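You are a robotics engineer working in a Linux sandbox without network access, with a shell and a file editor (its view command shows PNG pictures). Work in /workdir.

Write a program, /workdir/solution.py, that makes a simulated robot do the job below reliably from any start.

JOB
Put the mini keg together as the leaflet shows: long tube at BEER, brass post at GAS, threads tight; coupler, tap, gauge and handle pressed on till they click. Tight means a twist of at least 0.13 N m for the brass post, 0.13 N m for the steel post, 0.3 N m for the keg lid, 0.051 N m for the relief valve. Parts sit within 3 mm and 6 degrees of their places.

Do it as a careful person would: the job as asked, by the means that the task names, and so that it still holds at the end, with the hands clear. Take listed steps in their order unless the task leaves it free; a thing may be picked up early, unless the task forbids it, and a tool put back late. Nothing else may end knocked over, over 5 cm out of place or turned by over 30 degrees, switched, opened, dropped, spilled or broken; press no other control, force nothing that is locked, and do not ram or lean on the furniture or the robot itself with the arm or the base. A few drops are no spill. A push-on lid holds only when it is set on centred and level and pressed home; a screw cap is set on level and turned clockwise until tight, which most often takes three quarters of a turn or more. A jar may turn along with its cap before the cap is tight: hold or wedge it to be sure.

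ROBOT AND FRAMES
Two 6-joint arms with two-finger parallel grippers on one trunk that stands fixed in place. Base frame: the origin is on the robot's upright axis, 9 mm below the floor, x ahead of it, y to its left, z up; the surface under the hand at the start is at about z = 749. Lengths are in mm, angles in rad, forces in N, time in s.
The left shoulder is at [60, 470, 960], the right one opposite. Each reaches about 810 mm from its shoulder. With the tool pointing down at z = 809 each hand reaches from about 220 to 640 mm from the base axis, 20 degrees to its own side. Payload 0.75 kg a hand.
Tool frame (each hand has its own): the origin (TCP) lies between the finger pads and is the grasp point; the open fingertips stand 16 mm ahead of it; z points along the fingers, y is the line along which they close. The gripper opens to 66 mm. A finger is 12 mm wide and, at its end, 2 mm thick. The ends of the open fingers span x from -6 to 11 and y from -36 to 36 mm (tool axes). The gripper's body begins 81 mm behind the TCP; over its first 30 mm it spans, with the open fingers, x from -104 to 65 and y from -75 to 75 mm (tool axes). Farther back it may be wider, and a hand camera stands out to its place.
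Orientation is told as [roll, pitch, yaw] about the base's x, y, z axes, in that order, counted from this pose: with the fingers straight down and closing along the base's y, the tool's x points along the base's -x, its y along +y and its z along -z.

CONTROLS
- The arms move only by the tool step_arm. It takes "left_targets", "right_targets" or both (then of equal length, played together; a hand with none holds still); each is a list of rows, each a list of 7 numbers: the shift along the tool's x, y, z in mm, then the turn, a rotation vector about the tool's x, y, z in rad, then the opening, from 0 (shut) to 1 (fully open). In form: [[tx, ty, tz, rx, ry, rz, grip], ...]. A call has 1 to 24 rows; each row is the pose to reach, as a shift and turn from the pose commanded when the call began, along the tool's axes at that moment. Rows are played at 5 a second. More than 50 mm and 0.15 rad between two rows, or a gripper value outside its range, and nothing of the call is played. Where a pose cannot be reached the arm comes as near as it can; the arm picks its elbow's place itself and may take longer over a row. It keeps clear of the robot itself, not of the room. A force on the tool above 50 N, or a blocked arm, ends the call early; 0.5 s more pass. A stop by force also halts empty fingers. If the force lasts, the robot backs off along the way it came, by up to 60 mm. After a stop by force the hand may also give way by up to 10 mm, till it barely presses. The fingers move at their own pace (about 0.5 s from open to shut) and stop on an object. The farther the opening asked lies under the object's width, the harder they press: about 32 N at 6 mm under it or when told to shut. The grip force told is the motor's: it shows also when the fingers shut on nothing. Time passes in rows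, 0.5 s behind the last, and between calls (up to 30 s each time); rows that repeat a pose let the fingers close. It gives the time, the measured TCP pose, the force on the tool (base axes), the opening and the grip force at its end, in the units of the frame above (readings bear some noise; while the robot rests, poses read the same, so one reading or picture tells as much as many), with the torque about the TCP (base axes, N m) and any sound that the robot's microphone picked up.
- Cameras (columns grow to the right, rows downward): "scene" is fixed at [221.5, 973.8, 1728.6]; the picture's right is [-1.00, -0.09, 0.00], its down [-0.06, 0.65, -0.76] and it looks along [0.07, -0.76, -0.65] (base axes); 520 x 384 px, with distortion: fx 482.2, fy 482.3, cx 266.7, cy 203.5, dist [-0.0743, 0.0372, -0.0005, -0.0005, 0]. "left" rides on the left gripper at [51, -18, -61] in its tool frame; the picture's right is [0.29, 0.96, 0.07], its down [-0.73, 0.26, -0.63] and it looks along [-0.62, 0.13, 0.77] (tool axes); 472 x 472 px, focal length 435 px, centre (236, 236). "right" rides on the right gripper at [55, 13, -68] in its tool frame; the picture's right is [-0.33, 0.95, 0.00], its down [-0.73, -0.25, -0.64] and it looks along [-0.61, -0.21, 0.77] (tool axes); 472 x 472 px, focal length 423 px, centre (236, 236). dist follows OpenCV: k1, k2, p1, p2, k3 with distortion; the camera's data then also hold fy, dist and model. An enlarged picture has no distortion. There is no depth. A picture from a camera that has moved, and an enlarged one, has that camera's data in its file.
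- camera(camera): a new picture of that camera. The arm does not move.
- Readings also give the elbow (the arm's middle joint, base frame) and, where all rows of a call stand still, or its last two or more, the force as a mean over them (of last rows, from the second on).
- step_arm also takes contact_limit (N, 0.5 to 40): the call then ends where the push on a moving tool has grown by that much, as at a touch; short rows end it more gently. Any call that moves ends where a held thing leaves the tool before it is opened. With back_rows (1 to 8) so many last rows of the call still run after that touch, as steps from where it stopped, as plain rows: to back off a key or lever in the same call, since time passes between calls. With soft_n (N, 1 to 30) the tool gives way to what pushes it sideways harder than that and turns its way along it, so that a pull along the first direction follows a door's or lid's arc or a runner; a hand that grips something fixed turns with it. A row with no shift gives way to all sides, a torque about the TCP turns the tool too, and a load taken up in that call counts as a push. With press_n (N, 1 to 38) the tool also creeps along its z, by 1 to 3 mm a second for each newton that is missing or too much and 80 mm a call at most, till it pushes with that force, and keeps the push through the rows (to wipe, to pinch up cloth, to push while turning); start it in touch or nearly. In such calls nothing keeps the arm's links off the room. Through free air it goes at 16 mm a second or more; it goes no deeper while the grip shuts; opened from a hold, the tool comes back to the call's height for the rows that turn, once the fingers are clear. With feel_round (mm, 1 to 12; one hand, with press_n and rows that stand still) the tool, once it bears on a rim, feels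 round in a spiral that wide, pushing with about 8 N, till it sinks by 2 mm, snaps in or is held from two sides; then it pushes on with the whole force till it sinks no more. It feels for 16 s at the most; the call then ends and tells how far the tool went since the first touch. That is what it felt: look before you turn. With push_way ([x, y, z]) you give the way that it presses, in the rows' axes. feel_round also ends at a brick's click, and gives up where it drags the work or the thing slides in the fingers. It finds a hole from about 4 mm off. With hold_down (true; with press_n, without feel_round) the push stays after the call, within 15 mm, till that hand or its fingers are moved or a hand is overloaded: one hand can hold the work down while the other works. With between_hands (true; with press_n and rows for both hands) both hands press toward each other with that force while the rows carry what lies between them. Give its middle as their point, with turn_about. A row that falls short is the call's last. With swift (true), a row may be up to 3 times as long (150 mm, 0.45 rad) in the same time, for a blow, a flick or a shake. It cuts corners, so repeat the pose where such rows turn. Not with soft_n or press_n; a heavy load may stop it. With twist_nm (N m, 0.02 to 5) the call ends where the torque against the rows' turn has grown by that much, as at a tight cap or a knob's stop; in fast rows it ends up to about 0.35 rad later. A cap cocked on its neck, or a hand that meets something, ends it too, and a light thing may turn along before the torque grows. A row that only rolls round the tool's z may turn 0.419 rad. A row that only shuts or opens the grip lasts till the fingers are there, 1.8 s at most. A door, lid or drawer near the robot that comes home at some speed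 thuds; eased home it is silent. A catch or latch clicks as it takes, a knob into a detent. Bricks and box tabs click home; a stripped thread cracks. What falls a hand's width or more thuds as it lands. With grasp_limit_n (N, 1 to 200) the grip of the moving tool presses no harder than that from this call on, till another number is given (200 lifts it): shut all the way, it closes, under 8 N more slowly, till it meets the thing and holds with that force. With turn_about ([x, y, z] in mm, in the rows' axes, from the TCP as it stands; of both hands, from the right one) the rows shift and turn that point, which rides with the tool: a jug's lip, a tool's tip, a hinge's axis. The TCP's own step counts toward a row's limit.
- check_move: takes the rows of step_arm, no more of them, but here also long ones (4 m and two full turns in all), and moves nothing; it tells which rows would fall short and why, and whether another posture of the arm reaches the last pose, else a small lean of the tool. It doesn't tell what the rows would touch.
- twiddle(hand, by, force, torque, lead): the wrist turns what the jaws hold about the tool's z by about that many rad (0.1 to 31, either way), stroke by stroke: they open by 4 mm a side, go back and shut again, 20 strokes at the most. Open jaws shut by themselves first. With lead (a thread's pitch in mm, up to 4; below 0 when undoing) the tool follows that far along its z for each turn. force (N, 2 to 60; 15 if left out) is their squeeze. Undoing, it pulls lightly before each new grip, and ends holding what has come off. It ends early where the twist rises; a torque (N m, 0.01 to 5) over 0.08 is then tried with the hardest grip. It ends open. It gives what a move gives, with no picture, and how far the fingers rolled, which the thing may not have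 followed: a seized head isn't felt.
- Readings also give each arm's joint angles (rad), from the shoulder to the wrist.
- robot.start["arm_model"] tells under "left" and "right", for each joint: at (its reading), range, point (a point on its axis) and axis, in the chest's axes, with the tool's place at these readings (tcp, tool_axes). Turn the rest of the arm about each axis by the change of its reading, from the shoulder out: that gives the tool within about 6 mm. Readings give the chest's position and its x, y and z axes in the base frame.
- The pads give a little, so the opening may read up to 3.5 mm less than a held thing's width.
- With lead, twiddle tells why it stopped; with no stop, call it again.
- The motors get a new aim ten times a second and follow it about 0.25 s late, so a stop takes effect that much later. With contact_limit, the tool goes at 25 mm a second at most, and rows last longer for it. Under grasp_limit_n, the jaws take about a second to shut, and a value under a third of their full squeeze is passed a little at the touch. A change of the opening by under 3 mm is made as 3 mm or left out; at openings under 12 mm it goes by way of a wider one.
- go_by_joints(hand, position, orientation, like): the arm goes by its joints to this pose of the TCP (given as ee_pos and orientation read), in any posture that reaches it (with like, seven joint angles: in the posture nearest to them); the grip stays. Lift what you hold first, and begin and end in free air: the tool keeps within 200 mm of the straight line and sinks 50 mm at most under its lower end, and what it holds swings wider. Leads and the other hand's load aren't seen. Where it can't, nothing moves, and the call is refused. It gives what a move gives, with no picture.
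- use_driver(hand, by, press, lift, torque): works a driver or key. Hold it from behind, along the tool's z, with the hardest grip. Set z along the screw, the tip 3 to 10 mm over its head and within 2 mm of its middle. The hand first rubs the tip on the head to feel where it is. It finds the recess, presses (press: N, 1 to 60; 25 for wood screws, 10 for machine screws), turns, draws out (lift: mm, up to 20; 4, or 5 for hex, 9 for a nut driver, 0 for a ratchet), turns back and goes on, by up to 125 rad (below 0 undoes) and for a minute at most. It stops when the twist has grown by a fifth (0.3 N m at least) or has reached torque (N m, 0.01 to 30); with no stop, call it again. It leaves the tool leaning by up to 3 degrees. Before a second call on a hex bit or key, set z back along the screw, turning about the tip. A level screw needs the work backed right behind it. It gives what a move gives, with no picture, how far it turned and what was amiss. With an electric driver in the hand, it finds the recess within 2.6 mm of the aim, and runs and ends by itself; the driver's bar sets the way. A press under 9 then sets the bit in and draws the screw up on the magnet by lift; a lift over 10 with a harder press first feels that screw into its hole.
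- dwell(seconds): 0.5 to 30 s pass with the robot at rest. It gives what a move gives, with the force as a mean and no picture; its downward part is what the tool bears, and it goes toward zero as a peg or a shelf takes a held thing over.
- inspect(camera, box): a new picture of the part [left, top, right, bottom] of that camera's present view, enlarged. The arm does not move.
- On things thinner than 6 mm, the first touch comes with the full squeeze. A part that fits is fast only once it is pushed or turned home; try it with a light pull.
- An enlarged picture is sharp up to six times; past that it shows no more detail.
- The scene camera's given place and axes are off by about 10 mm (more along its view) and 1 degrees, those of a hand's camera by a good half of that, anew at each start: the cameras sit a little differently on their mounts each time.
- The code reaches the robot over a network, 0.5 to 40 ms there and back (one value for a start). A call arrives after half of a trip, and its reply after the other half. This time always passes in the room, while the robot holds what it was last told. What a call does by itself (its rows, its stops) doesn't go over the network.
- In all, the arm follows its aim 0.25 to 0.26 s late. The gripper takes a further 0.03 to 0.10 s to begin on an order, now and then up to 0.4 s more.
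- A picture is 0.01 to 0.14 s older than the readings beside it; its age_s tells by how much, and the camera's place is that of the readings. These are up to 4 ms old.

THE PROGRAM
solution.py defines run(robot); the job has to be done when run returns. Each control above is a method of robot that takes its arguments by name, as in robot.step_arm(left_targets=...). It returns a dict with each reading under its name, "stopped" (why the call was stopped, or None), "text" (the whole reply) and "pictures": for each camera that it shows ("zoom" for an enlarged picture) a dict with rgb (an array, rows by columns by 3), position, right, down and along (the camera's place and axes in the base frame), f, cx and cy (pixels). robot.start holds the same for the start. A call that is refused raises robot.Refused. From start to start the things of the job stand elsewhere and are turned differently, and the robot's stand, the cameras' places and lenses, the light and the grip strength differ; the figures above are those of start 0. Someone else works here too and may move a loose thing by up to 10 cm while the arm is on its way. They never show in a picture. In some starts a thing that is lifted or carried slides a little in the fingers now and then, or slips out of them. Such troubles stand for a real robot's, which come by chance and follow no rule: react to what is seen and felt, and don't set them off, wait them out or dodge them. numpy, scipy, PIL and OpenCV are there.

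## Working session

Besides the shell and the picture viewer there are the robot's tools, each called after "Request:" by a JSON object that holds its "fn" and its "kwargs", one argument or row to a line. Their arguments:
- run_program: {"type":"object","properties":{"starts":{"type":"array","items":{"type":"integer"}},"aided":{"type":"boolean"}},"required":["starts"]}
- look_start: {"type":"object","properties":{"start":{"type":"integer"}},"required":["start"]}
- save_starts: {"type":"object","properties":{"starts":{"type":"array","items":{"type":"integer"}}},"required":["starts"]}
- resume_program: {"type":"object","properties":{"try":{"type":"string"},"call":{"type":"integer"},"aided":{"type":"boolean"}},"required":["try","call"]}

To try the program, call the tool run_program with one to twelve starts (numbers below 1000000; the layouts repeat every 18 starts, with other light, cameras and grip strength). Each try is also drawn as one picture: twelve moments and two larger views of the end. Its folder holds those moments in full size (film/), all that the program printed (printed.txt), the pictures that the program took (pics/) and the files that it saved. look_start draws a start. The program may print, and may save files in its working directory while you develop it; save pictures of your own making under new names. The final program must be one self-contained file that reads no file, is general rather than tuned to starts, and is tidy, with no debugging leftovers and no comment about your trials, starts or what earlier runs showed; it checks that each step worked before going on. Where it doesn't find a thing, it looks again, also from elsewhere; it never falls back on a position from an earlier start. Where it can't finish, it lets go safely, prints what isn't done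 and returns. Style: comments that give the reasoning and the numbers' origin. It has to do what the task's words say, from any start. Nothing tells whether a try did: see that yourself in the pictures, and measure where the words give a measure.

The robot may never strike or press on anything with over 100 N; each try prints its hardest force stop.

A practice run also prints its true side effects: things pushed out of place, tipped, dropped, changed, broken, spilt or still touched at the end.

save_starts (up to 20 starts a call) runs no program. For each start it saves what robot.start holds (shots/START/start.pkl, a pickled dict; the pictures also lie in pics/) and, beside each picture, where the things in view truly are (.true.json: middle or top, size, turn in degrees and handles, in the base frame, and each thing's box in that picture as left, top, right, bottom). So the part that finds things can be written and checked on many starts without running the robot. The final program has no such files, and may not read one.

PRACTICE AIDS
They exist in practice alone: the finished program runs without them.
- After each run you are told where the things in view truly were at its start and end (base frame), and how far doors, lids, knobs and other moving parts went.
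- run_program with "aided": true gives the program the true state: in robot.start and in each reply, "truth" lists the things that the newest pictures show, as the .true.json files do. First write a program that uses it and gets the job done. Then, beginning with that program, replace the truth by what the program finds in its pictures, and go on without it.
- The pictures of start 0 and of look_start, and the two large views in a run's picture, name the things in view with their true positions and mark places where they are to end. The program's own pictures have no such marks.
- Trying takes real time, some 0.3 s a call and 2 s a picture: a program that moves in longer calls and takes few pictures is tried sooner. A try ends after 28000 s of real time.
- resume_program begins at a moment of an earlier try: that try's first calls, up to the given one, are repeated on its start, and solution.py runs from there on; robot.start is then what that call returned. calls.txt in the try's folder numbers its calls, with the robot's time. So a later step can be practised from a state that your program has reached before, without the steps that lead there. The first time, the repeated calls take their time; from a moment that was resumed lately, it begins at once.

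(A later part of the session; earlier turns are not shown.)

```bash
cd /workdir && cat src/70_setting.py src/72_fastening.py
```

```text
# ---------------------------------------------------------------------------
# Setting a part on its seat, guided by both hand cameras.
# ---------------------------------------------------------------------------
Sitting = collections.namedtuple("Sitting", "off height tilt spin")


def sitting(room, seat, T):
    """How far a part's axis is off the mouth of its seat, how high the part is (as in SEATS), and how it is turned."""
    local = inv(room.seat_pose(seat, seat.entry)) @ T
    place, axis = local[:3, 3], local[:3, 2]
    return Sitting(norm(np.cross(place, axis)), seat.entry + place[2] / room.scale, angle_between(axis, EZ), heading(local[:3, 0]))


def fit_on_seat(room, part, pictures):
    """The best fit of a part anywhere between the mouth of its seat and home."""
    seat, best = part.seat, Fit(part.T)
    others = room.solids(room.seat_pose(seat, seat.entry)[:3, 3], [part])
    upright = pose(rz(sitting(room, seat, part.T).spin))
    starts = [room.seat_pose(seat, height) @ upright for height in np.arange(seat.home, seat.entry + 2, 9)]
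    if part.name == "seal":  # it may hang cocked on the neck
        starts += [room.seat_pose(seat, 7) @ pose(rot(0.25 * direction(angle, 0))) for angle in SPINS[::3]]
    lean = 0.01 if "tube" in part.name else 0.05
    for T in starts:
        pivot = lever(T[:3, 2] * part.length * ("tube" in part.name))  # of a tube, only the top shows
        fit = locate(pictures, part.shape, T, 6, pivot.T @ spread([1, 1, 4], [lean, lean, 0.3]) @ pivot, others)
        # The rim of an empty port looks like the flange of a tube 2 mm below its home.
        if fit.score > best.score and fit.count > 15 and sitting(room, seat, fit.T).height > seat.home - 1.2:
            best = fit
        if best.score > 0.55:
            break
    log("  on seat", part.name, best.score, best.count, colour_match(pictures, part, best.T, others), np.array(sitting(room, seat, best.T)))
    return best


def unseated(room, part, how):
    """Count a part as loose again, to be picked up from where it was just seen. Gives the trouble to raise."""
    room.fitted.remove(part)
    part.done, part.perched = False, part in room.things
    return Trouble(f"the {part.name} {how}")


def seated(room, part, fit):
    """Whether the fit shows the part sitting so that it can be fastened."""
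    sits = sitting(room, part.seat, fit.T)
    centred = sits.off < 7 if part.name == "seal" else sits.off < 3 and sits.tilt < 0.12
    return fit.score > 0.28 and sits.height < part.seat.loose + 2.5 and centred


def check_seat(room, part):
    """Measure how a fitted part sits, from above with the nearer arm and from the side with the other.

    One that is gone or sits wrongly, also at a second look from elsewhere, is loose again.
    """
    middle = room.seat_pose(part.seat, max(part.seat.home + part.middle[2] / room.scale, 13))[:3, 3]
    near, far = arms_near(room, middle)
    beside, fits = None, []
    for _ in range(2):
        for arm in sorted(room.arms, key=lambda arm: norm(arm.eye - middle)):
            watch(arm, middle, 0.9 if arm is near else 0.4, [room.keg, part], beside)
            beside = (arm.eye - middle) * [1, 1, 0]
        fits.append(fit_on_seat(room, part, keg_views(room, far, middle, 110)))
        if seated(room, part, fits[-1]):
            part.T = fits[-1].T
            return sitting(room, part.seat, part.T)
        beside = rz(0.8) @ beside
    best = max(fits, key=lambda fit: fit.score)
    part.T = best.T
    if best.score < 0.28:
        room.forget(part)
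    raise unseated(room, part, "does not sit on its seat")


def check_poppet(room, post, pictures):
    """The last chance to see that the poppet still stands, before the post covers it."""
    poppet = next(part for part in room.fitted if part.seat[:2] == ("poppet", post.seat.x))
    if not seated(room, poppet, fit_on_seat(room, poppet, pictures)):
        room.forget(poppet)
        raise unseated(room, poppet, "is not seen on its tube")


def hook_seal(arm):
    """With its far side round the neck, draw the pinched side out past the rim and down beside it."""
    out = shifted(arm.tool, 5.5 * unit((apply(arm.tool, PINCH) - arm.held.place) * [1, 1, 0]))
    arm.haul(out)
    log("  hook", difference(arm.tool, out)[:3])
    lower(arm, shifted(out, -7 * EZ), PINCH, 0)


def set_on(room, part):
    seat, keg = part.seat, room.keg
    depth = (seat.entry - seat.loose) * room.scale
    slack = 10 if "tube" in seat.name else min(2.5, seat.entry - seat.loose)  # how far it may drop when it is let go
    turns = wrap(SPINS) if part.name in POINTED else [0]  # one that goes on turned is set right afterwards
    dip = 0.12 * (part.name == "seal")  # the inner finger stops at the neck's rim, so the seal's far side is dipped

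    def goals():
        return [(room.seat_pose(seat, seat.loose) @ pose(rz(turn)), 0.3 * abs(turn) + 0.5 * (abs(turn) > 0.1)) for turn in turns]

    move = bring(room, part, goals, depth + 18, dip)
    arm, watcher = move.arm, other_arm(move.arm)
    target, sits = inv(keg.T) @ move.target, None
    for attempt in range(14):
        tool, origin = keg.T @ target @ inv(part.in_hand), part.in_hand[:3, 3]
        mouth = room.seat_pose(seat, seat.entry)[:3, 3]
        if sits and sits.height < seat.entry + 0.5:  # it is held up on the way in
            arm.line(shifted(arm.tool, EZ * ((seat.entry - sits.height) * room.scale + 12)), 6, 1)
        elif not sits or norm(difference(tool, arm.tool)[3:]) > 0.12:  # it is not there yet, or has swung in the fingers
            park(watcher)
            arm.travel(arm.reach(shifted(tool, EZ * (depth + 18)), move.postures[1]))
            watch(watcher, mouth + 5 * EZ, 0.4, [part, keg], (arm.eye - mouth) * [1, 1, 0])
        elif sits.off > (0.7 if "tube" in seat.name else 0.45 + 5 * dip) + 0.07 * attempt or sits.height > seat.entry + 6:
            arm.aim(shifted(workable(arm, keg.T @ target, depth), EZ * (depth + 3)), origin, -EZ, 0.4)
        else:
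            for _ in range(4):  # where it meets a rim, it is lifted a little and tried again: the hand's scatter searches
                short = lower(arm, tool, origin, 1 if seat.name in THREADS or seat.name == "poppet" else 0)
                if short < slack or dip:
                    break
                arm.haul(shifted(tool, EZ * (short + 8)))
        pictures = keg_views(room, watcher, mouth + 10 * EZ, 70 + 2 * part.shape[0].r.max())
        fit_in_hand(room, arm, pictures)
        sits = sitting(room, seat, part.T)
        log("  sits", np.array(sits))
        if "post" in part.name and sits.height > seat.entry:
            check_poppet(room, part, pictures)
        if sits.height < seat.loose + slack and sits.off < max(slack, 2.5) and sits.tilt < 0.25:
            if part.name == "seal":
                hook_seal(arm)
            room.fitted.append(part)
            return let_go(arm, room_to_open=0 if part.name == "seal" else 12)
    raise Trouble(f"the {part.name} does not go on")
# ---------------------------------------------------------------------------
# Screwing parts tight and pressing them home.
# ---------------------------------------------------------------------------
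def tighten(arm, needed):
    """Turn on in small steps with the full grip. Gives whether the twist was well over the needed one.

    The reading includes about 0.05 N m of the wrist's own friction. Bearing down keeps the keg from turning along.
    """
    arm.relax()
    start, twists = arm.tool, [0, 0]
    for step, angle in enumerate(np.arange(0.02, 0.8, 0.01 + 0.05 * needed), 1):  # finer for a small thread, which might strip
        arm.bear(start @ turned_about(np.eye(4), rz(angle), PINCH), PINCH, min(1.5 * step, 50 * needed))
        twists.append(arm.torque[2])
        log("   tighten", step, difference(arm.tool, start), arm.force, arm.torque[2], arm.width)
        surely = max(sorted(twists)[-2], max(twists) - 0.05)  # one reading alone may be noise
        if surely > 1.2 * needed + 0.08:
            break
    return surely > needed + 0.08


def screw(room, part):
    """Run a part down its thread, nearly a turn to the stroke, with the wrist's axis right over it."""
    seat, (needed, tips, force) = part.seat, THREADS[part.name]
    height, width = check_seat(room, part).height, PINCHES[part.name][0][1] * room.scale
    arm = arms_near(room, part.place)[0]

    def posture():
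        joints = arm.chain.solutions(pose(DOWN, room.seat_pose(seat, height + tips)[:3, 3] + 16 * EZ))[0]
        return np.r_[joints[:5], LOWEST[5] + 0.15]

    approach(arm, arm.chain.tool(posture()), posture(), opening_for(width), 30)
    snug = False
    for stroke in range(9):
        # The pads' middle is beside the wrist's axis; for the last twist it is they that are centred.
        close_in(arm, arm.chain.tool(posture()) @ at(-PINCH[0] * snug, 0, 0), 0.6)
        squeeze(arm, width, part.name, 200 if snug else force)
        if snug:
            snug, tight = False, tighten(arm, needed)
        else:
            arm.bear(arm.tool, np.zeros(3), 3)  # else the thread draws the keg up off the table, and it spins along
            stopped = arm.roll(HIGHEST[5] - 0.1 - arm.joints[5], 0.3, twist_nm=0.04 + 0.2 * needed)
            snug, tight = bool(stopped) or stroke > 3, False  # the threads are 2.7 to 3.5 turns long
        log("stroke", part.name, snug, tight, arm.joints[5], arm.torque[2], apply(inv(room.seat_pose(seat, height + tips)), apply(arm.tool, EZ * 16)))
        let_go(arm, 30)
        if tight:
            break
        if not refit_keg(room, [arm.look()], 4):
            raise Trouble("the keg has turned along")
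        height = max(height - 1.4, seat.home)
    else:
        raise Trouble(f"the {part.name} does not get tight")
    if check_seat(room, part).height > seat.home + 1.3:
        raise Trouble(f"the {part.name} is not down its thread")


def push(room, part, top, opening, headings):
    """Set the fingertips on the top of a part. Gives the arm, its pose and the point of it that touches.

    They open along one of the headings, the earlier the better, and lean where the arm would not reach otherwise.
    """
    choices = list(itertools.product(enumerate(headings), (0, np.pi), np.arange(-0.6, 0.61, 0.1)))
    points = np.array([(3.25 + 5 * np.sign(round(lean, 2)), 0, 16) for *_, lean in choices])  # the tips' lower corner
    tools = np.array([pose(rz(angle + flip + np.pi / 2) @ DOWN @ ry(-lean), top) @ at(*-point)
                      for ((_, angle), flip, lean), point in zip(choices, points)])
    extra = np.array([0.05 * rank + 4 * abs(lean) for (rank, _), _, lean in choices])
    options = []
    for arm in room.arms:
        costs, postures = reach_costs(arm, tools, opening, 25, [part, room.keg], 0)
        best = np.argmin(costs + extra)
        options.append((costs[best] + extra[best], arm, tools[best], points[best], postures[best]))
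    cost, arm, tool, point, posture = min(options, key=lambda option: option[0])
    if not np.isfinite(cost):
        raise Trouble(f"no hand reaches the top of the {part.name}")
    log("push", part.name, arm.side, cost, np.arccos(-tool[2, 2]), posture)
    park(other_arm(arm))
    arm.opening = opening
    arm.travel(arm.reach(shifted(tool, EZ * 25), posture))
    arm.grip(opening, grasp_limit_n=200)
    arm.engaged = True
    return arm, tool, point


def turn_right(room, part):
    """Turn a part on its seat till it points as in the leaflet. Gives how it sits."""
    for attempt in range(4):
        sits = check_seat(room, part)
        if part.name not in POINTED or abs(sits.spin) < 0.04 + 0.015 * attempt:
            return sits
        pinches = [(T, width) for T, width, _, cost in list_grasps(part, room.scale) if cost < 0.2]
        part.T = drag(room, part, pinches, room.seat_pose(part.seat, sits.height))
    raise Trouble(f"the {part.name} does not turn")


def click_on(room, part):
    top, opening = np.multiply(PUSHES[part.name], room.scale)
    sits = turn_right(room, part)
    if not part.clicked:
        # The gauge's top is a crest along its y: fingertips that open along it lie across it.
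        headings = heading(room.keg.T[:3, 1]) + np.array(sorted(SPINS[:12] - np.pi / 2, key=abs))
        arm, tool, point = push(room, part, apply(room.seat_pose(part.seat, sits.height), EZ * top), opening, headings)
        arm.aim(shifted(tool, EZ * 3), point, -EZ, 0.7)
        arm.glide(tool)
        for force in range(0, 45, 4):  # push fits take up to 28 N
            if part.clicked or arm.force[2] > 40 or norm(apply(arm.tool, point) - apply(tool, point)) > 6:
                break
            arm.bear(tool, point, force)
            log("   bear", force, apply(arm.tool, point) - apply(tool, point), arm.force, part.clicked)
        arm.bear(tool, point, 0)
        arm.line(shifted(tool, EZ * 25), 8, 1)
        arm.engaged = False
        turn_right(room, part)
    if not part.clicked:
        raise Trouble(f"the {part.name} has not clicked")


def flatten_seal(room, part):
    """Stroke the seal down the neck on both sides till it lies flat: first where it is highest, then all round."""
    angle = 0
    for attempt in itertools.count():
        sits = check_seat(room, part)
        if sits.height < 1.5 and sits.tilt < 0.06:
            return
        if attempt == 4:
            raise unseated(room, part, "hangs on the neck's rim")
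        angle = angle + np.pi / 3 if attempt else heading(part.T[:3, 2])
        top = room.seat_pose(part.seat, 5.5)[:3, 3]
        arm, tool, point = push(room, part, top, 47 * room.scale, angle + np.array([0, 0.3, -0.3, 0.6, -0.6]))
        arm.aim(shifted(tool, EZ * 20), point, -EZ, 0.5)
        lower(arm, tool, point, 0)
        arm.line(shifted(tool, EZ * 30), 8, 1)
        arm.engaged = False


def fasten(room, part):
    if part.name in THREADS:
        screw(room, part)
    elif part.name in PUSHES:
        click_on(room, part)
    elif part.name == "seal":
        flatten_seal(room, part)
    elif check_seat(room, part).height > part.seat.home + 2:
        raise unseated(room, part, "has not dropped home")
```

```bash
cd /workdir && cat src/60_grasps.py src/65_handling.py
```

```text
# ---------------------------------------------------------------------------
# Choosing grasps. A lying part has to be stood up on its way, so the grasp must
# suit both the place where it lies and the place where it goes.
# ---------------------------------------------------------------------------
PINCH = np.array([3.0, 0.0, 11.0])  # the middle of the pads, 5 mm behind their ends
BACK_OFF = 40.0  # the hand comes and goes along its fingers from this far
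LIFT = 45.0  # clears the rack, which is up to 33 mm high
SPINS = np.arange(24) * np.pi / 12


def turns_about_z(angles):
    T = np.zeros((len(angles), 4, 4)) + np.eye(4)
    T[:, :3, :3] = spins(EZ, angles)
    return T


def opening_for(width):
    return np.minimum(width + 14, WIDEST)


def pinch_pose(height, spin, tilt, flip):
    R = rz(spin) @ ry(-tilt) @ DOWN @ rz(flip)
    return pose(R, EZ * height - R @ PINCH)


@functools.lru_cache(maxsize=None)
def list_grasps(part, scale):
    """Rows of tool pose in the part's frame, width, family and cost.

    Grasps of a round part that differ only by a spin about its axis are one family.
    """
    rows = []
    asides = (SEAL_WALL, -SEAL_WALL) if part.name == "seal" else (0,)
    choices = itertools.product(PINCHES[part.name], np.radians(np.arange(0, 151, 10)), (0, np.pi), asides, (False, True))
    for family, ((height, width, drawback), tilt, flip, aside, shallow) in enumerate(choices, 1):
        if shallow and (tilt < 0.5 or part.name in ("seal", "lid")):
            continue
        # Where the table is in the way, the pads' leading corner passes the part's axis by only 2 to 3.4 mm.
        short = shallow * (5 * (np.sin(tilt) + abs(np.cos(tilt))) - np.clip(width * scale / 2 - 1.8, 2, 3.4))
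        near = part.skin[np.abs(part.skin[:, 2] - height * scale) < 45]
        for number, spin in enumerate(SPINS):
            T = shifted(pinch_pose(height * scale, spin, tilt, flip) @ at(0, aside * scale, 0), -short * direction(spin, 0))
            # What the closing fingers, taken 1 mm wider, meet first must be the pinch, not a flange or a barb.
            x, y, z = apply(inv(T), near).T
            behind = 16 - z
            between = (behind > -1) & (x > -2.8 - 0.344 * behind) & (x < 9.3 + 0.2 * behind)
            if aside or abs(2 * np.max((np.abs(y) - 0.05 * behind)[between], initial=0) + 0.3 - width * scale) < 1.2:
                cost = tilt * {"seal": 3.0, "lid": 1.0}.get(part.name, 0.05)  # flat parts are best taken from above
                cost += drawback + 1.5 * shallow
                rows.append((T, width * scale, family * len(SPINS) + number * (part.name in POINTED), cost))
    return rows


class Grasps:
    """All grasps of a part. The one in which it is held, if it is, comes first."""

    def __init__(self, room, part):
        rows = list_grasps(part, room.scale)
        for arm in room.arms:
            if arm.held is part:
                turns = turns_about_z(SPINS[:1] if part.name in POINTED else SPINS)
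                rows = [(turn @ inv(part.in_hand) @ at(0, 0, -2), arm.width, 0, 0.0) for turn in turns] + rows  # 2 mm are forgiven
        self.poses, self.widths, self.families, self.costs = map(np.array, zip(*rows))

    def best_of_family(self, costs):
        best = np.full(self.families.max() + 1, np.inf)
        np.minimum.at(best, self.families, costs)
        return best[self.families]


def reach_costs(arm, tools, openings, rise, ignore, back=BACK_OFF):
    """How awkward each tool pose is (infinite where it can't be worked in), and the posture for it.

    The hand must also be free to back off from there and to rise. A stretched elbow is dear, as it moves in jerks.
    """
    stations = np.stack([tools, tools @ at(0, 0, -back), at(0, 0, rise) @ tools, at(0, 0, rise / 3) @ tools], 1)
    joints = np.swapaxes(arm.chain.solutions(stations), 1, 2)
    room_left, bend = leeway(joints).min(2), np.abs(joints[..., 4]).min(2)
    costs = (0.05 / (np.abs(room_left) + 0.05) + 0.2 / np.maximum(bend - 0.2, 0.01)
             + 0.15 / np.maximum(joints[:, :, [0, 3], 2].min(2) - 0.35, 0.1) ** 2 + 0.02 * norm(joints[:, :, 0] - arm.joints))
    costs[(room_left < 0) | (bend < STRAIGHT_WRIST + 0.05) | (np.ptp(joints, axis=2).max(2) > 1.2)] = np.inf
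    rows, branch = np.arange(len(tools)), costs.argmin(1)
    costs, joints, openings = costs[rows, branch], joints[rows, branch], np.broadcast_to(openings, len(tools))
    for station in range(stations.shape[1]):
        left = np.flatnonzero(np.isfinite(costs))
        if len(left):
            balls = arm.balls(joints[left, station], openings[left])
            balls[..., 3] += np.where(balls[..., 3] > 0, 6, 0)  # the fingers may come nearer than the body
            gaps = arm.room.clearance(balls, ignore, 15.0)
            costs[left] += np.where(gaps > 1.2, 1.0 / np.maximum(gaps, 1), np.inf)
    return costs, joints[:, 0]


def free_spots(room, part, count, keep_off=None):
    """Places on the table with room round them, spread over where the arms work best."""
    spots = np.array(list(itertools.product(np.arange(250, 570, 25), np.arange(-550, 551, 25), [room.table])))
    gaps = room.clearance(np.c_[spots + 5 * EZ, np.zeros(len(spots))][:, None], [part, "table"], 100.0)
    gaps = np.minimum(gaps, on_grid(distance_to(~room.top), spots) - 20)
    gaps = np.minimum(gaps, room.keg.distance(spots + 5 * EZ) - 25)
    if keep_off is not None:
        gaps = np.minimum(gaps, keep_off(spots) - 40)
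    spots, gaps = spots[gaps > 50], gaps[gaps > 50]
    merits, chosen = gaps - 0.1 * np.abs(spots[:, 1]), []
    while len(chosen) < count and np.isfinite(merits).any():
        chosen.append(spots[merits.argmax()])
        merits[norm(spots - chosen[-1]) < 130] = -np.inf
    return chosen


def table_poses(part, spots):
    """Poses in which a part can be put down at the spots, each with its extra cost."""
    yaws = turns_about_z(SPINS[::2])
    face = [part.name in POINTED, part.name in POINTED, 1]
    lying = sorted((rest for rest in part.rests if abs(rest[2, 2]) < 0.5), key=lambda rest: norm((rest - part.T)[2, :3] * face))
    poses = [(yaw @ rest, 1.0) for yaw in yaws for rest in lying[:1]]
    if part.name not in TOPPLY:
        slender = part.length > 4 * part.shape[0].r[2]
        poses += [(yaw, 2.0 if slender else 0.5) for yaw in (yaws if part.name in POINTED else yaws[:1])]
    if part.in_hand is not None:  # the last resort for one that has swung: just as it hangs under an upright hand
        hanging = pose(DOWN) @ part.in_hand
        lowest = min(apply(hanging, part.skin)[:, 2].min(), -16)
        poses += [(yaw @ at(0, 0, -lowest) @ hanging, 8.0) for yaw in yaws[::3]]
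    return [(at(*spot) @ T, cost) for spot in spots for T, cost in poses]


def stopovers(room, part):
    """Poses in which a part can be put down to be taken anew."""
    found = table_poses(part, free_spots(room, part, 5))
    if part.name not in TOPPLY + ("seal", "lid", "short tube"):
        # Beside the neck a level hand has room, as its body hangs over the keg's edge.
        found += [(room.keg.T @ at(0, side * 60 * room.scale, 0) @ T, cost + 0.5)
                  for side in (1, -1) for T, cost in table_poses(part, [np.zeros(3)])
                  if T[2, 2] == 1 and (side * T[1, 1] < 0.6 or part.name != "tap")]
    return found


class Move:
    """One arm's way with a part: the grasp, the pose to bring it to, and the postures at both ends."""

    def __init__(self, room, part, goals, rise, dip):
        """Plan the first move of the cheapest way to one of the goals, which are poses with extra costs.

        At the goals, the side that is away from the pinch hangs lower by the angle dip.
        """
        grasps = Grasps(room, part)
        dipped = np.array([pose(rot(dip * unit(np.cross(apply(T, PINCH), EZ)))) @ T if dip else T for T in grasps.poses])

        def reach(T, height, wanted, poses=grasps.poses):
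            costs, postures = np.full(wanted.shape, np.inf), np.zeros(wanted.shape + (6,))
            for side, arm in enumerate(room.arms):
                pick = wanted[side]
                if pick.any() and norm(T[:3, 3] - arm.shoulder) < 830 + part.length:
                    costs[side, pick], postures[side, pick] = reach_costs(
                        arm, T @ poses[pick], opening_for(grasps.widths[pick]), height, [part])
            costs += grasps.costs
            return costs, postures, np.array([grasps.best_of_family(row) for row in costs])

        every = np.ones((2, len(grasps.poses)), bool)
        here, there, _ = reach(part.T, LIFT, every & (part.in_hand is None))
        here[[arm.held is part for arm in room.arms], 0] = 0
        for arm, grasp in part.shunned:
            here[room.arms.index(arm)] += 2.0 * (norm((grasps.poses - grasp)[:, :3, 2]) < 0.3)
        takeable = np.isfinite([grasps.best_of_family(row) for row in here])
        places, onward = goals, [cost for _, cost in goals]
        ends = [reach(T, rise, takeable, dipped) for T, _ in goals]
        if min(cost + (here + end[2]).min() for end, cost in zip(ends, onward)) > 5:
            stops = stopovers(room, part)
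            places, onward = goals + stops, onward + [np.inf] * len(stops)
            ends = [reach(T, rise, every, dipped) for T, _ in goals] + [reach(T, LIFT, every) for T, _ in stops]
            for _ in range(2):  # up to two stopovers
                best = np.min([cost + end[2] for end, cost in zip(ends, onward)], axis=0)
                onward[len(goals):] = [cost + (end[2] + best).min() for end, (_, cost) in zip(ends[len(goals):], stops)]
        totals = np.array([cost + here + end[2] for end, cost in zip(ends, onward)])
        end, side, first = np.unravel_index(totals.argmin(), totals.shape)
        self.cost = totals.min()
        if not np.isfinite(self.cost):
            raise Unreachable(f"no grasp brings the {part.name} to its place")
        last = np.where(grasps.families == grasps.families[first], ends[end][0][side], np.inf).argmin()
        self.arm, self.final = room.arms[side], end < len(goals)
        self.grasp, self.width = grasps.poses[first], grasps.widths[first]
        self.target = places[end][0] @ (dipped if self.final else grasps.poses)[last] @ inv(self.grasp)
        self.postures = there[side, first], ends[end][1][side, last]
        log("plan", part.name, self.arm.side, self.cost, self.final, "tilt", np.arccos(-self.grasp[2, 2]), self.width, self.target[:3, 3], self.target[2, 2])
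# ---------------------------------------------------------------------------
# Picking up, carrying and putting down.
# ---------------------------------------------------------------------------
def approach(arm, tool, joints, opening, back=BACK_OFF):
    """Come to the back-off pose of a grasp."""
    park(other_arm(arm))
    arm.opening = opening
    arm.travel(arm.chain.nearest(tool @ at(0, 0, -back), joints))


def close_in(arm, tool, tolerance=0.8):
    """Go in along the fingers, making sure of the aim before they pass the part."""
    arm.engaged = True
    arm.aim(tool @ at(0, 0, -18), PINCH, tool[:3, 2], tolerance)
    for _ in range(3):  # a stretched arm takes a while to settle
        arm.glide(tool)
        miss = apply(arm.tool, PINCH) - apply(tool, PINCH)
        log("   in", miss)
        if miss @ tool[:3, 2] > -0.8:
            break
    if norm(miss) > 6:
        raise Trouble(f"something is in the {arm.side} fingers' way")
    arm.relax()


def squeeze(arm, width, name, force=200):
    """Shut the fingers on something of that width."""
    before = arm.tool
    arm.grip(0, grasp_limit_n=force)
    log("squeeze", name, arm.width, width, difference(arm.tool, before)[:3])
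    if not max(width - 5, 0.8) < arm.width < width + 3.5:
        raise Trouble(f"the fingers missed the {name}")


def let_go(arm, back=BACK_OFF, room_to_open=12.0):
    """Open the fingers and draw them back."""
    width, holding = arm.width, arm.held is not None
    arm.relax()
    if holding:
        arm.held.in_hand = arm.held = None
        for play in (-2, 2.5):  # ease off, then let it settle between the fingers: a quick release flicks a light part
            if width + play > arm.opening:
                arm.grip(width + play)
    if (holding or arm.opening < width - 2) and room_to_open:
        arm.grip(min(width + room_to_open, WIDEST))
    arm.engaged = False
    arm.line(arm.tool @ at(0, 0, -back), 8, 1)


def pick_up(room, part, move):
    arm = move.arm
    approach(arm, part.T @ move.grasp, move.postures[0], opening_for(move.width))
    # It may have been moved meanwhile.
    picture = arm.look(apply(part.T @ move.grasp, PINCH), 100)
    fit = locate([picture], part.shape, part.T, 5, spread([1, 1, 0.3], [0.01, 0.01, 0.03]), room.solids(part.centre, [part]))
    log("relook", fit.score, fit.count, difference(fit.T, part.T))
    if fit.score < 0.28 or norm(apply(fit.T, part.middle) - part.centre) > 4:
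        raise Trouble(f"the {part.name} is no longer where it was")
    part.T = fit.T
    close_in(arm, part.T @ move.grasp)
    squeeze(arm, move.width, part.name, 10 if part.name == "seal" else 200)
    part.in_hand, arm.held = inv(arm.tool) @ part.T, part
    part.in_hand[1, 3] -= apply(part.in_hand @ move.grasp, PINCH)[1]  # the fingers centre it
    arm.line(shifted(arm.tool, EZ * LIFT), 8)
    arm.engaged = False


def lower(arm, tool, point, beyond):
    """Glide down to a pose, keeping a point of the tool on its line, and on by up to beyond till something holds it up."""
    goal, correction, wanted, forces = apply(tool, point), np.zeros(3), np.inf, [arm.force[2]]
    for count in range(30):
        miss = apply(arm.tool, point) - goal
        # Sticking joints alone can hold the arm back by several mm, but they don't read as an upward force.
        behind, push = miss[2] - wanted, arm.force[2] - np.median(forces)
        if miss[2] < 0.5 - beyond or behind > (0.5 if push > 4.5 else 3 if push > 2 else 5 if miss[2] < 1.5 else 10):
            break
        forces.append(arm.force[2])
        if count and norm(miss[:2]) > 0.5:
            correction = np.clip(correction - 0.7 * miss * [1, 1, 0], -2, 2)
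        wanted = min(wanted, miss[2]) - np.clip(min(miss[2], wanted), 2, 2 if behind > 2.5 else 5 if count < 5 else 20)
        arm.haul(shifted(tool, correction + EZ * wanted))
        log("   lower", apply(arm.tool, point) - goal, wanted, arm.force)
    return apply(arm.tool, point)[2] - goal[2]


def fit_in_hand(room, arm, pictures):
    """Measure how the part sits in the fingers, where it may have slid or swung about the pinch."""
    part, pinch = arm.held, apply(arm.tool, PINCH)
    others = room.solids(part.place, [part])
    for picture in pictures:
        cover_fingers(picture, room.arms, arm)
    best = Fit(part.T)
    soft = part.name == "seal"  # it also droops from the pinched place, by up to 0.2 rad
    prior = spread([2, 0.7, 2], 0.1 if soft else [0.03, 0.06, 0.03], arm.tool[:3, :3])
    for reach, swung in [(3, 0)] + [(3 if soft else 10, swung) for swung in (0, 0.2, -0.2, 0.4, -0.4, 0.6, -0.6, 0.8, -0.8)]:
        for droop in (0, 0.08, -0.08, 0.16, -0.16, 0.24, -0.24) if soft else [0]:
            T = turned_about(part.T, rot(arm.tool[:3, :2] @ [droop, swung]), pinch)
            pivot = lever(pinch - T[:3, 3])
            fit = locate(pictures, part.shape, T, reach, pivot.T @ prior @ pivot, others)
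            fit.score *= ramp(colour_match(pictures, part, fit.T, others), -0.1, 0.5)
            if fit.score > best.score + 0.03:
                best = fit
        if best.score > (0.4 if soft else 0.5):
            break
    log("  in hand", best.score, best.count, colour_match(pictures, part, best.T, others), difference(best.T, part.T), apply(inv(room.keg.T), best.T[:3, 3]) / room.scale)
    if best.score < 0.2:
        raise Lost(f"the {part.name} is not seen in the fingers")
    part.T, part.in_hand = best.T, inv(arm.tool) @ best.T


def keg_views(room, watcher, point, span):
    """A close picture of a point on the keg from each hand, the watcher's first, both set right by the keg itself."""
    keg = room.keg
    wide, near = [[arm.look(middle, size) for arm in (watcher, other_arm(watcher))]
                  for middle, size in (((point + keg.place) / 2, 230), (point, span))]
    if not (refit_keg(room, wide) or refit_keg(room, wide[:1])):
        raise Trouble("the keg is no longer where it was")
    for pair in zip(wide, near):
        # What is left of a camera's error shifts keg and part alike, so the keg tells it.
        own = fit_outline(pair, keg.shape, keg.T, spread(0.5, 0.002), room.solids(keg.place, [keg]), (5, 3, 2, 1.3, 1))
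        for picture in pair if own.score > 0.5 else ():
            picture.camera = keg.T @ inv(own.T) @ picture.camera
    return near


def put_down(room, part, move):
    arm = move.arm
    arm.travel(arm.chain.nearest(shifted(move.target, EZ * 30) @ inv(part.in_hand), move.postures[1]))
    pictures = [arm.look(part.centre, part.length + 50)]
    if abs(move.target[2, 2]) > 0.9:  # to be stood up it has to be upright, which one camera tells poorly
        with contextlib.suppress(Trouble):
            watch(other_arm(arm), part.centre, 0.5, [part], pictures[0].eye - part.centre)
            pictures.append(other_arm(arm).look(part.centre, part.length + 50))
    with contextlib.suppress(Lost):  # then it is put down by feel
        fit_in_hand(room, arm, pictures)
    tool = workable(arm, move.target, 10)
    arm.engaged = True
    arm.aim(shifted(tool, EZ * 8), PINCH, -EZ, 2.0)
    lower(arm, tool, PINCH, 3)
    let_go(arm)


def workable(arm, target, rise):
    """The tool pose that brings the held part to the target, if the hand still fits there."""
    tool = target @ inv(arm.held.in_hand)
    joints = np.array([arm.reach(shifted(tool, EZ * height)) for height in (0, rise)])
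    if arm.clearance(joints, [other_arm(arm)], opening_for(arm.width - 2)).min() < -1:
        raise Trouble(f"the {arm.held.name} has slid too far in the fingers")
    return tool


def bring(room, part, goals, rise, dip=0.0):
    """Get the part into a hand that can take it to one of the goals. Gives that last move."""
    for _ in range(6):
        if part.in_hand is None and not (part in room.things and (part.perched or examine(room, part))):
            find_keg(room)
            survey(room)
            if not (part in room.things and examine(room, part)):
                raise Trouble(f"the {part.name} is not found")
        part.perched = False
        move = Move(room, part, goals(), rise, dip)
        if part.in_hand is None:
            part.shunned.append((move.arm, move.grasp))
            pick_up(room, part, move)
            part.shunned.pop()
        if move.final:
            return move
        put_down(room, part, move)
    raise Trouble(f"the {part.name} gets no nearer to its place")


def set_aside(room, part, keep_off=None):
    put_down(room, part, bring(room, part, lambda: table_poses(part, free_spots(room, part, 6, keep_off)), LIFT))


def drag(room, thing, pinches, target):
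    """Slide and turn an upright thing toward the target, as far as one grasp allows."""
    way = difference(target, thing.T)
    count = int(max(norm(way[:3]) / 15, abs(way[5]) / 0.2)) + 1
    stations = [nudged(thing.T, way * share) for share in np.arange(1, count + 1) / count]
    grasps, widths = map(np.array, zip(*pinches))
    options, heavy = [], thing is room.keg
    riders = room.fitted if heavy else []
    for arm in room.arms:
        costs, postures = reach_costs(arm, thing.T @ grasps, opening_for(widths), 0, [] if heavy else [thing], 30)
        costs += 2 + 2 * grasps[:, 2, 2]  # from above, a turn is the wrist's alone
        for index in np.flatnonzero(np.isfinite(costs)):
            path = np.vstack([postures[index], arm.chain.solutions(stations @ grasps[index])[:, int(postures[index, 4] < 0)]])
            fine = (leeway(path[1:]) > 0.1) & (np.abs(path[1:, 4]) > 0.4) & (np.abs(np.diff(path, axis=0)).max(1) < 0.6)
            steps = np.minimum.accumulate(fine).sum()
            # Pulled across the line of the pads, the keg swings about that line and tips instead of sliding.
            across = norm(np.cross(arm.chain.tool(path[:steps + 1])[:, :3, 1], unit(way[:3]))).max() * heavy
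            options.append((costs[index] + 6 * (1 - steps / count) + 12 * across ** 4, steps, arm, index, path))
    for _, steps, arm, index, path in sorted(options, key=lambda option: option[0]):
        if steps and arm.clearance(path[:steps + 1], [thing, *riders, other_arm(arm)], opening_for(widths[index])).min() > 2:
            break
    else:
        raise Trouble(f"no grasp moves the {thing.name}")
    log("drag", thing.name, arm.side, way, steps, count, "tilt", np.arccos(-grasps[index][2, 2]))
    approach(arm, thing.T @ grasps[index], path[0], opening_for(widths[index]), 30)
    if not refit_keg(room, [arm.look()], 3):
        raise Trouble("the keg is no longer where it was")
    close_in(arm, thing.T @ grasps[index])
    squeeze(arm, widths[index], thing.name, 200 if heavy else 12)
    start = arm.tool
    for share in np.arange(1, steps + 1) / count:
        # The keg is heavier than the payload, so it stays on the table; a slight pull upward eases it along.
        arm.haul(shifted(nudged(thing.T, way * share), EZ * (5 if heavy else 0)) @ inv(thing.T) @ start)
        log("   haul", difference(arm.tool, nudged(thing.T, way * share) @ inv(thing.T) @ start), arm.force, arm.torque)
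        rise = arm.tool[2, 3] - start[2, 3]
        if rise > 8:  # it is tipping all the same: set it back on its foot
            arm.haul(shifted(arm.tool, -rise * (EZ + unit(way[:3]) * KEG_HEIGHT / KEG_RADIUS)))
            break
    arm.relax()
    moved = arm.tool @ inv(start) @ thing.T
    let_go(arm, 30)
    return pose(rz(heading(moved[:3, 0])), np.r_[moved[:2, 3], thing.place[2]])
```

```bash
cd /workdir && cat src/45_arm.py src/80_job.py
```

```text
# ---------------------------------------------------------------------------
# Driving one arm.
# ---------------------------------------------------------------------------
STIFFNESS = np.array([70, 300, 300, 12, 45, 10])  # N m a radian, from the torques read against the joints' lags
# How far the readings trail the commands, fitted to free moves: each joint's sag for a metre of lever that elbow, wrist
# and tool have about it, and its friction, which grows by a share of that sag.
SAG = np.array([(0, 0, 0), (25, 23, 17), (0, 11, 10), (0, 0, 41), (0, 0, 20), (0, 0, 0)]) * 1e-3
FRICTION, LOAD_FRICTION = np.array([2.6, 8.2, 6.5, 2.3, 3.2, 2.7]) * 1e-3, np.array([0, 0.5, 0.15, 0.1, 0.5, 0])
SCATTER = np.array([1.3, 4, 4, 4, 4, 4]) * 1e-3  # of the joints, after like moves


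def camera_pose(data):
    u, _, v = np.linalg.svd(np.array([data["right"], data["down"], data["along"]], float).T)
    return pose(u @ v, data["position"])


def legs(postures):
    """The stretches between postures. A straight wrist can't tell its two rolls apart, so it passes that alone."""
    points = [postures[0]]
    for start, end in zip(postures, postures[1:]):
        if start[4] * end[4] < 0:
            straight = start + (end - start) * start[4] / (start[4] - end[4])
            points += [straight + np.eye(6)[4] * np.sign(joints[4]) * STRAIGHT_WRIST for joints in (start, end)]
        points.append(end)
    return list(zip(points, points[1:]))


class Arm:
    """One arm with its gripper and camera.

    The robot reads and commands poses of an ideal arm (self.ideal); the calibrated
    chain (self.chain) tells where the tool truly is. Joint readings link the two.
    """

    def __init__(self, robot, side, room):
        self.robot, self.side, self.room = robot, side, room
        self.sign = 1 if side == "left" else -1
        self.signs = np.array([-self.sign, 1, 1, -self.sign, 1, -self.sign])  # the left arm counts its rolls the other way
        self.shoulder = np.array([60.0, 470.0 * self.sign, 960.0])
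        self.ideal = self.chain = Chain(self.shoulder)
        self.held = None
        self.engaged = False  # whether the fingers are round or on something
        self.balked = False  # whether its last journey was cut short
        self.way = np.zeros(6)  # the direction in which each joint was last driven
        self.lead = np.zeros(6)
        self.read(robot.start)
        self.command = self.joints - self.lag(self.joints, self.way)
        self.opening = self.width
        self.lens = robot.camera(camera=side)["pictures"][side]
        self.mount = self.given_mount = inv(self.tool) @ camera_pose(self.lens)
        room.arms.append(self)

    def read(self, reply):
        side = self.side
        T = pose(Rotation.from_euler("xyz", reply[side + "_orientation"]).as_matrix() @ DOWN, reply[side + "_ee_pos"])
        coarse = np.delete(reply[side + "_joint angles"], 2) * self.signs  # the pose is read more finely than these
        self.joints = self.ideal.nearest(T, coarse) if abs(coarse[4]) > 0.05 else coarse
        self.force, self.torque = np.array(reply[side + "_contact_force"]), np.array(reply[side + "_torque"])
        self.width, self.reply = reply[side + "_grip_width"], reply
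        if self.held:
            self.held.T = self.tool @ self.held.in_hand
        if self.room.at_work and "snap" in str(reply.get("heard")):
            self.room.at_work.clicked = True

    @property
    def eye(self):
        return apply(self.tool, self.mount[:3, 3])

    @property
    def tool(self):
        return self.chain.tool(self.joints)

    def lag(self, joints, way):
        """Reading less command, for joints that were driven that way."""
        elbow, wrist, T = self.ideal.links(joints + 1e-3 * np.eye(7, 6))
        heights = np.c_[elbow[:, 2], wrist[:, 2], T[:, 2, 3]]
        sag = ((heights[6] - heights[:6]) * SAG).sum(1)
        return sag - way * (FRICTION + LOAD_FRICTION * np.abs(sag))

    def call(self, control, **arguments):
        try:
            self.read(control(**arguments))
        except self.robot.Refused as refusal:
            raise Trouble(f"the {self.side} arm was refused a move: {refusal}") from None
        return self.reply

    def step(self, poses, **options):
        """One call of step_arm through poses of the ideal arm."""
        back = inv(self.ideal.tool(self.command))
        rows = [[*(back @ T)[:3, 3], *rotvec(back @ T), min(self.opening / WIDEST, 1.0)] for T in poses]
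        return self.call(self.robot.step_arm, **{self.side + "_targets": np.array(rows).tolist()}, **options)

    def follow(self, path, rest=0, **options):
        """Drive through the postures, leading each joint by its friction. Gives why it stopped early, or None."""
        commands, last = [self.command], self.joints
        for joints in path:
            moving = np.abs(joints - last) > 5e-4
            self.way = np.where(moving, np.sign(joints - last), self.way)
            last = np.where(moving, joints, last)
            goal = np.where(last != self.joints, last - self.lag(last, self.way), self.command)
            # A row may span 50 mm and 0.15 rad; the joints are also kept slow.
            size = difference(self.ideal.tool(goal), self.ideal.tool(commands[-1]))
            count = int(max(norm(size[:3]) / 46, norm(size[3:]) / 0.14, np.abs(goal - commands[-1]).max() / 0.2)) + 1
            commands += list(np.linspace(commands[-1], goal, count + 1)[1:])
        commands = commands[1:] + commands[-1:] * rest
        start = self.joints
        for first in range(0, len(commands), 24):
            batch = np.array(commands[first:first + 24])
            stopped = self.step(self.ideal.tool(batch), **options)["stopped"]
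            self.command = batch[-1]
            if stopped or np.abs(self.joints - self.command).max() > 0.15:
                self.forget_command()
                return stopped or "the arm did not follow"
        # Rows count from the robot's last command, which is never told: keep its estimate in step.
        self.command = self.command + 0.5 * (last != start) * (self.joints - last)
        return None

    def forget_command(self):
        """After a stop the robot commands the pose that it measures."""
        self.way, self.command = np.zeros(6), self.joints

    def drive(self, path, rest=0):
        stopped = self.follow(path, rest)
        if stopped:
            raise Trouble(f"the {self.side} arm was stopped: {stopped}")

    def line(self, T, step=12.0, rest=0):
        """Go straight toward the pose T, as far as the joints allow."""
        path = self.chain.line(self.joints, T, step)
        smooth = np.abs(np.diff(path, axis=0, prepend=[self.joints])).max(1) < 1.0
        self.drive(path[np.minimum.accumulate(smooth & (leeway(path) > -0.1))], rest)

    def hop(self, command):
        """Go to a near command by the joints. That ends within 0.3 mm of the same place each time; rows scatter by 1 mm."""
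        T = self.ideal.tool(command)
        self.call(self.robot.go_by_joints, hand=self.side, position=T[:3, 3].tolist(),
                  orientation=Rotation.from_matrix(T[:3, :3] @ DOWN).as_euler("xyz").tolist(),
                  like=np.insert(command * self.signs, 2, 0).tolist())
        self.command = command
        if self.reply["stopped"]:
            self.forget_command()
            raise Trouble(f"the {self.side} arm was stopped: {self.reply['stopped']}")

    def reach(self, T, near=None):
        """The posture for a pose that is like the present posture, or like the one given."""
        near = self.joints if near is None else near
        joints = self.chain.nearest(T, near)
        if leeway(joints) < -0.06 or np.abs(joints - near)[:5].max() > 1.5:
            raise Trouble(f"the {self.side} arm does not reach the work")
        return joints

    def aim(self, T, point, onward, tolerance, tries=5):
        """Come to the pose T so that a point of the tool is exact, ready to glide on in the direction onward.

        Every joint takes a run-up from the side it will come from, so its friction
        lags it alike each time, and the miss of one try corrects the next.
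        """
        goal = self.reach(T)
        behind = self.chain.nearest(shifted(T, -3 * onward), goal)
        self.way = np.where(goal >= behind, 1, -1)
        self.lead = self.lag(goal, self.way)
        run_up = behind - self.way * 0.007 + self.lead - self.lag(goal, -self.way)
        for attempt in range(tries):
            self.hop(run_up - self.lead)
            self.hop(goal - self.lead)
            miss = apply(self.tool, point) - apply(T, point)
            log("   aim", miss)
            if norm(miss - 0.6 * (miss @ onward) * onward) < tolerance:
                break
            if norm(miss) > 15:
                raise Trouble(f"something is in the {self.side} arm's way")
            self.lead = self.lead + np.clip(self.joints - goal, -0.02, 0.02) * (0.6 if attempt else 1.0)

    def glide(self, T):
        """Go on to a near pose with the lead that the last aim found."""
        self.hop(self.reach(T) - self.lead)

    def haul(self, T):
        """Go to a near pose in any direction."""
        goal = self.reach(T)
        self.reverse(np.where(np.abs(goal - self.joints) > SCATTER, np.sign(goal - self.joints), self.way))
        self.hop(goal - self.lead)

    def reverse(self, way):
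        """Change the lead for joints that are now to be driven another way."""
        self.lead = self.lead + self.lag(self.joints, way) - self.lag(self.joints, self.way)
        self.way = way

    def levers(self, joints, point):
        """Each joint's torque (N m) for a newton that a point of the tool presses down with."""
        heights = carried(np.r_[point, 0][None], self.chain.tool(joints + 1e-3 * np.eye(7, 6)))[:, 0, 2]
        return heights[6] - heights[:6]

    def bear(self, T, point, force):
        """Press straight down with a point of the tool, keeping the pose T but for its height.

        The joints are springs, so each is commanded on by its share of the load. A command that just lies
        deeper would load them unevenly, and tilt the tool and shove the keg.
        """
        goal = self.reach(shifted(T, EZ * (apply(self.tool, point) - apply(T, point))))
        levers = self.levers(goal, point)
        self.reverse(np.where(np.abs(levers) > 0.03, np.sign(levers), self.way))
        give = (self.joints - goal) * [0, 0, 0, 1, 1, 0]
        self.lead = self.lead + 0.5 * (give - np.clip(give, -0.008, 0.008))
        self.hop(goal - self.lead + force * levers / STIFFNESS)

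    def relax(self):
        """Command the place where the arm is, so that it neither creeps on nor springs when it lets go."""
        self.way = np.zeros(6)
        self.lead = self.lag(self.joints, self.way)
        with contextlib.suppress(Trouble):  # a stop relaxes it just as well
            self.hop(self.joints - self.lead)

    def roll(self, angle, step, **options):
        """Turn the last joint alone. Gives why it stopped early, or None."""
        count = int(abs(angle) / step) + 1
        commands = np.linspace(self.command, self.command + np.eye(6)[5] * angle, count + 1)[np.r_[1:count + 1, count]]
        for first in range(0, len(commands), 24):
            batch = commands[first:first + 24]
            if self.step(self.ideal.tool(batch), **options)["stopped"]:
                self.forget_command()
                break
            self.command = batch[-1]
        return self.reply["stopped"]

    def grip(self, opening, **options):
        self.opening = opening
        return self.step([self.ideal.tool(self.command)] * 2, **options)

    def balls(self, joints, opening=None, load=None):
        """Balls that cover gripper, load and arm in the postures."""
        elbow, wrist, T = self.chain.links(np.atleast_2d(joints))
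        local = GRIPPER + GRIPPER_SPREAD * np.reshape(max(self.width, self.opening) if opening is None else opening, (-1, 1, 1))
        if load is not None:
            local = np.vstack([local[0], load])
        links = np.stack([elbow + (end - elbow) * share for end in (wrist, self.shoulder) for share in np.arange(0, 1, 0.17)], 1)
        return np.concatenate([carried(local, T), np.concatenate([links, np.full(links.shape[:2] + (1,), 40)], -1)], 1)

    def clearance(self, joints, ignore=(), opening=None, load=None, enough=60.0):
        """For each posture, how far the arm is from the room and from the other arm."""
        balls = self.balls(joints, opening, load)
        gaps = self.room.clearance(balls, ignore, enough)
        for other in self.room.arms:
            if other is not self and other not in ignore:
                theirs = other.balls(other.joints)[0]
                near = balls[:, :, 1] * other.sign > (theirs[:, 1] * other.sign).min() - 110 - enough
                apart = np.full(near.shape, np.inf)
                apart[near] = (cdist(balls[near][:, :3], theirs[:, :3]) - theirs[:, 3]).min(1) - balls[near][:, 3]
                gaps = np.minimum(gaps, apart.min(1) - 30)  # the robot refuses to bring its arms much nearer than that
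        return gaps

    def sweep(self, start, end):
        """Postures evenly spaced in the joints, a row apart."""
        tools = self.chain.tool(np.linspace(start, end, 9))
        shift = norm(np.diff(tools[:, :3, 3], axis=0)).max() * 8
        turn = np.linalg.norm(np.diff(tools[:, :3, :3], axis=0), axis=(1, 2)).max() * 8 / np.sqrt(2)
        return np.linspace(start, end, int(max(shift / 40, turn / 0.13, np.abs(end - start).max() / 0.18)) + 2)[1:]

    def route(self, goal, margin=35.0):
        """The legs of a free way to a posture: straight in the joints if it can be, else by way of postures higher up."""
        load = carried(self.held.balls, self.held.in_hand) if self.held else None
        ends = np.array([self.joints, goal])
        end_places, end_gaps = self.chain.tool(ends)[:, :3, 3], self.clearance(ends, load=load)

        def free(start, end):
            path = self.sweep(start, end)
            path = np.linspace(start, end, 2 * len(path) + 1)
            if outreach(path).min() < min(0.2, outreach(ends).min() - 0.01):
                return False
            # Near an end that is itself close to something, the margin grows with the distance from that end.
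            away = norm(self.chain.tool(path)[:, None, :3, 3] - end_places)
            return np.all(self.clearance(path, load=load) >= np.minimum((end_gaps - 2 + 0.2 * away).min(1), margin))

        chance = self.room.chance
        for attempt in np.roll(np.arange(300), -60 * self.balked):
            vias = ends + chance.normal(0, 0.004 * attempt ** 0.8, (2, 6)) * [1, 1, 1, 2, 2, 2]
            vias[:, 1] -= chance.uniform(0.5, 1) * min(0.07 + 0.03 * attempt, 0.8) / (1 + 3 * (attempt % 3 == 0))  # this lifts the hand
            way = legs([ends[0], *vias, goal] if attempt else ends)
            sound = leeway(vias).min() > 0 and np.abs(vias[:, 4]).min() > STRAIGHT_WRIST
            if (sound or not attempt) and all(free(*leg) for leg in way):
                return way
        raise NoWay(f"the {self.side} arm has no free way")

    def travel(self, goal, rest=2):
        way, path, self.balked = self.route(goal), [], True
        for start, end in way:
            if start[4] * end[4] < 0:
                self.drive(path)
                self.hop(self.command + end - start)
                path = []
            else:
                path += list(self.sweep(start, end))
        self.drive(path, rest)
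        self.balked = False

    def look(self, point=None, span=0.0):
        """A picture, enlarged so as to show span mm round the point."""
        camera = self.tool @ self.mount
        full = self.lens["rgb"].shape[0]
        corner, size = np.zeros(2), full
        if point is not None:
            local = apply(inv(camera), point)
            depth = max(local[2], 20.0)
            size = int(np.clip(span * self.lens["f"] / depth, full / 6, full))
            middle = local[:2] / depth * self.lens["f"] + [self.lens["cx"], self.lens["cy"]]
            corner = np.clip(middle - size / 2, 0, full - size)
        corner = corner.astype(int)
        reply = self.robot.inspect(camera=self.side, box=np.r_[corner, corner + size].tolist())
        picture = Picture(reply["pictures"]["zoom"], camera)
        cover_fingers(picture, self.room.arms)
        return picture


def cover_fingers(picture, arms, holder=None):
    """Mark the fingers as unseen. Of the holder's, only one that stands in front of what it holds."""
    picture.free[:], picture.cache = 1, {}
    for arm in arms:
        for side, finger in zip((1, -1), fingers(arm.width)):
            corners = apply(arm.tool, np.vstack([finger[:4], finger[:4] + 1.4 * (finger[4:] - finger[:4])]))
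            behind = arm is holder and side * apply(inv(arm.tool), picture.eye)[1] < arm.width / 2
            if not behind and apply(inv(picture.camera), corners)[:, 2].min() > 1:
                picture.cover(corners)
# ---------------------------------------------------------------------------
# The job.
# ---------------------------------------------------------------------------
TRIES = 8  # for each step


def disengage(room):
    """Get the hands off whatever they were at. A part that is still in the fingers stays there."""
    for arm in room.arms:
        if arm.held:
            arm.grip(arm.opening)
            if arm.width < 0.8:
                room.forget(arm.held)
                arm.held.in_hand = arm.held = None
        if arm.engaged and not arm.held:
            let_go(arm)
        elif arm.engaged or arm.held and arm.held.seat.entry * room.scale + room.keg.place[2] > arm.held.place[2]:
            arm.engaged = False
            arm.line(shifted(arm.tool, EZ * LIFT), 8)


def make_room(room, part):
    """Clear away the nearest neighbour of a part that no grasp gets at. The keg keeps off it from now on."""
    part.cramped = True
    near = [other for other in room.loose if other is not part and on_table(room, other) and other.distance(part.centre) < 150]
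    for other in sorted(near, key=lambda other: other.distance(part.centre)):
        with contextlib.suppress(Unreachable):
            return set_aside(room, other, lambda spots: norm(spots - part.centre) - 160)


def persist(room, step, *arguments):
    """Do a step; after trouble, tidy up, look again and try anew."""
    trouble = None
    for attempt in range(TRIES):
        try:
            if trouble:
                disengage(room)
                if room.parts:
                    find_keg(room)
                for arm in room.arms:
                    if arm.held and (isinstance(trouble, Lost) or attempt % 3 == 0):
                        set_aside(room, arm.held)
                if isinstance(trouble, Unreachable) and room.at_work:
                    make_room(room, room.at_work)
            return step(room, *arguments)
        except (Trouble, ValueError) as error:
            log("TROUBLE", error, __import__("traceback").format_exc() if not isinstance(error, Trouble) else "")
            trouble = error
    raise trouble


def find_parts(room):
    room.parts = room.parts or [Part(seat, room.scale) for seat in SEATS]
    for _ in range(3):  # a part that is still missing then may be hidden behind the keg, and is searched for in its turn
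        survey(room)
        if len(room.holders) == 2 and all(part in room.things for part in room.parts):
            break


def fit_up_to(room, last):
    """Fit a part, and before it any earlier one that has come off again."""
    for part in room.parts[:room.parts.index(last) + 1]:
        if not part.done:
            for arm in room.arms:
                if arm.held not in (None, part):
                    set_aside(room, arm.held)
            room.at_work = part
            over_seat = norm((part.place - room.seat_pose(part.seat, 0)[:3, 3])[:2]) < 12
            if over_seat and part in room.loose and part.in_hand is None and not part.perched:
                room.forget(part)
            if part not in room.things:  # one that slipped from the fingers may have dropped onto its seat
                room.things.append(part)
                room.fitted.append(part)
                part.T = room.seat_pose(part.seat, part.seat.loose)
                with contextlib.suppress(Trouble):
                    check_seat(room, part)
            if part.in_hand is None:
                place_keg(room)
            if part not in room.fitted:
                set_on(room, part)
            fasten(room, part)
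            part.done = True


def withdraw(room):
    """Leave the hands empty and clear of the work."""
    with contextlib.suppress(Trouble):
        disengage(room)
    for arm in room.arms:
        with contextlib.suppress(Trouble):
            if arm.held:
                set_aside(room, arm.held)
    for arm in room.arms:
        with contextlib.suppress(Trouble):
            park(arm)


def run(robot):
    room = Room()
    for side in ("left", "right"):
        Arm(robot, side, room)
    try:
        persist(room, calibrate)
        persist(room, find_parts)
        for part in room.parts:
            persist(room, fit_up_to, part)
        print("The keg is put together.")
    except (Trouble, ValueError) as trouble:
        done = [part.seat for part in room.parts if part.done]
        print(f"Gave up: {trouble}. Not done: {', '.join(seat.name for seat in SEATS if seat not in done)}.")
    withdraw(room)
```

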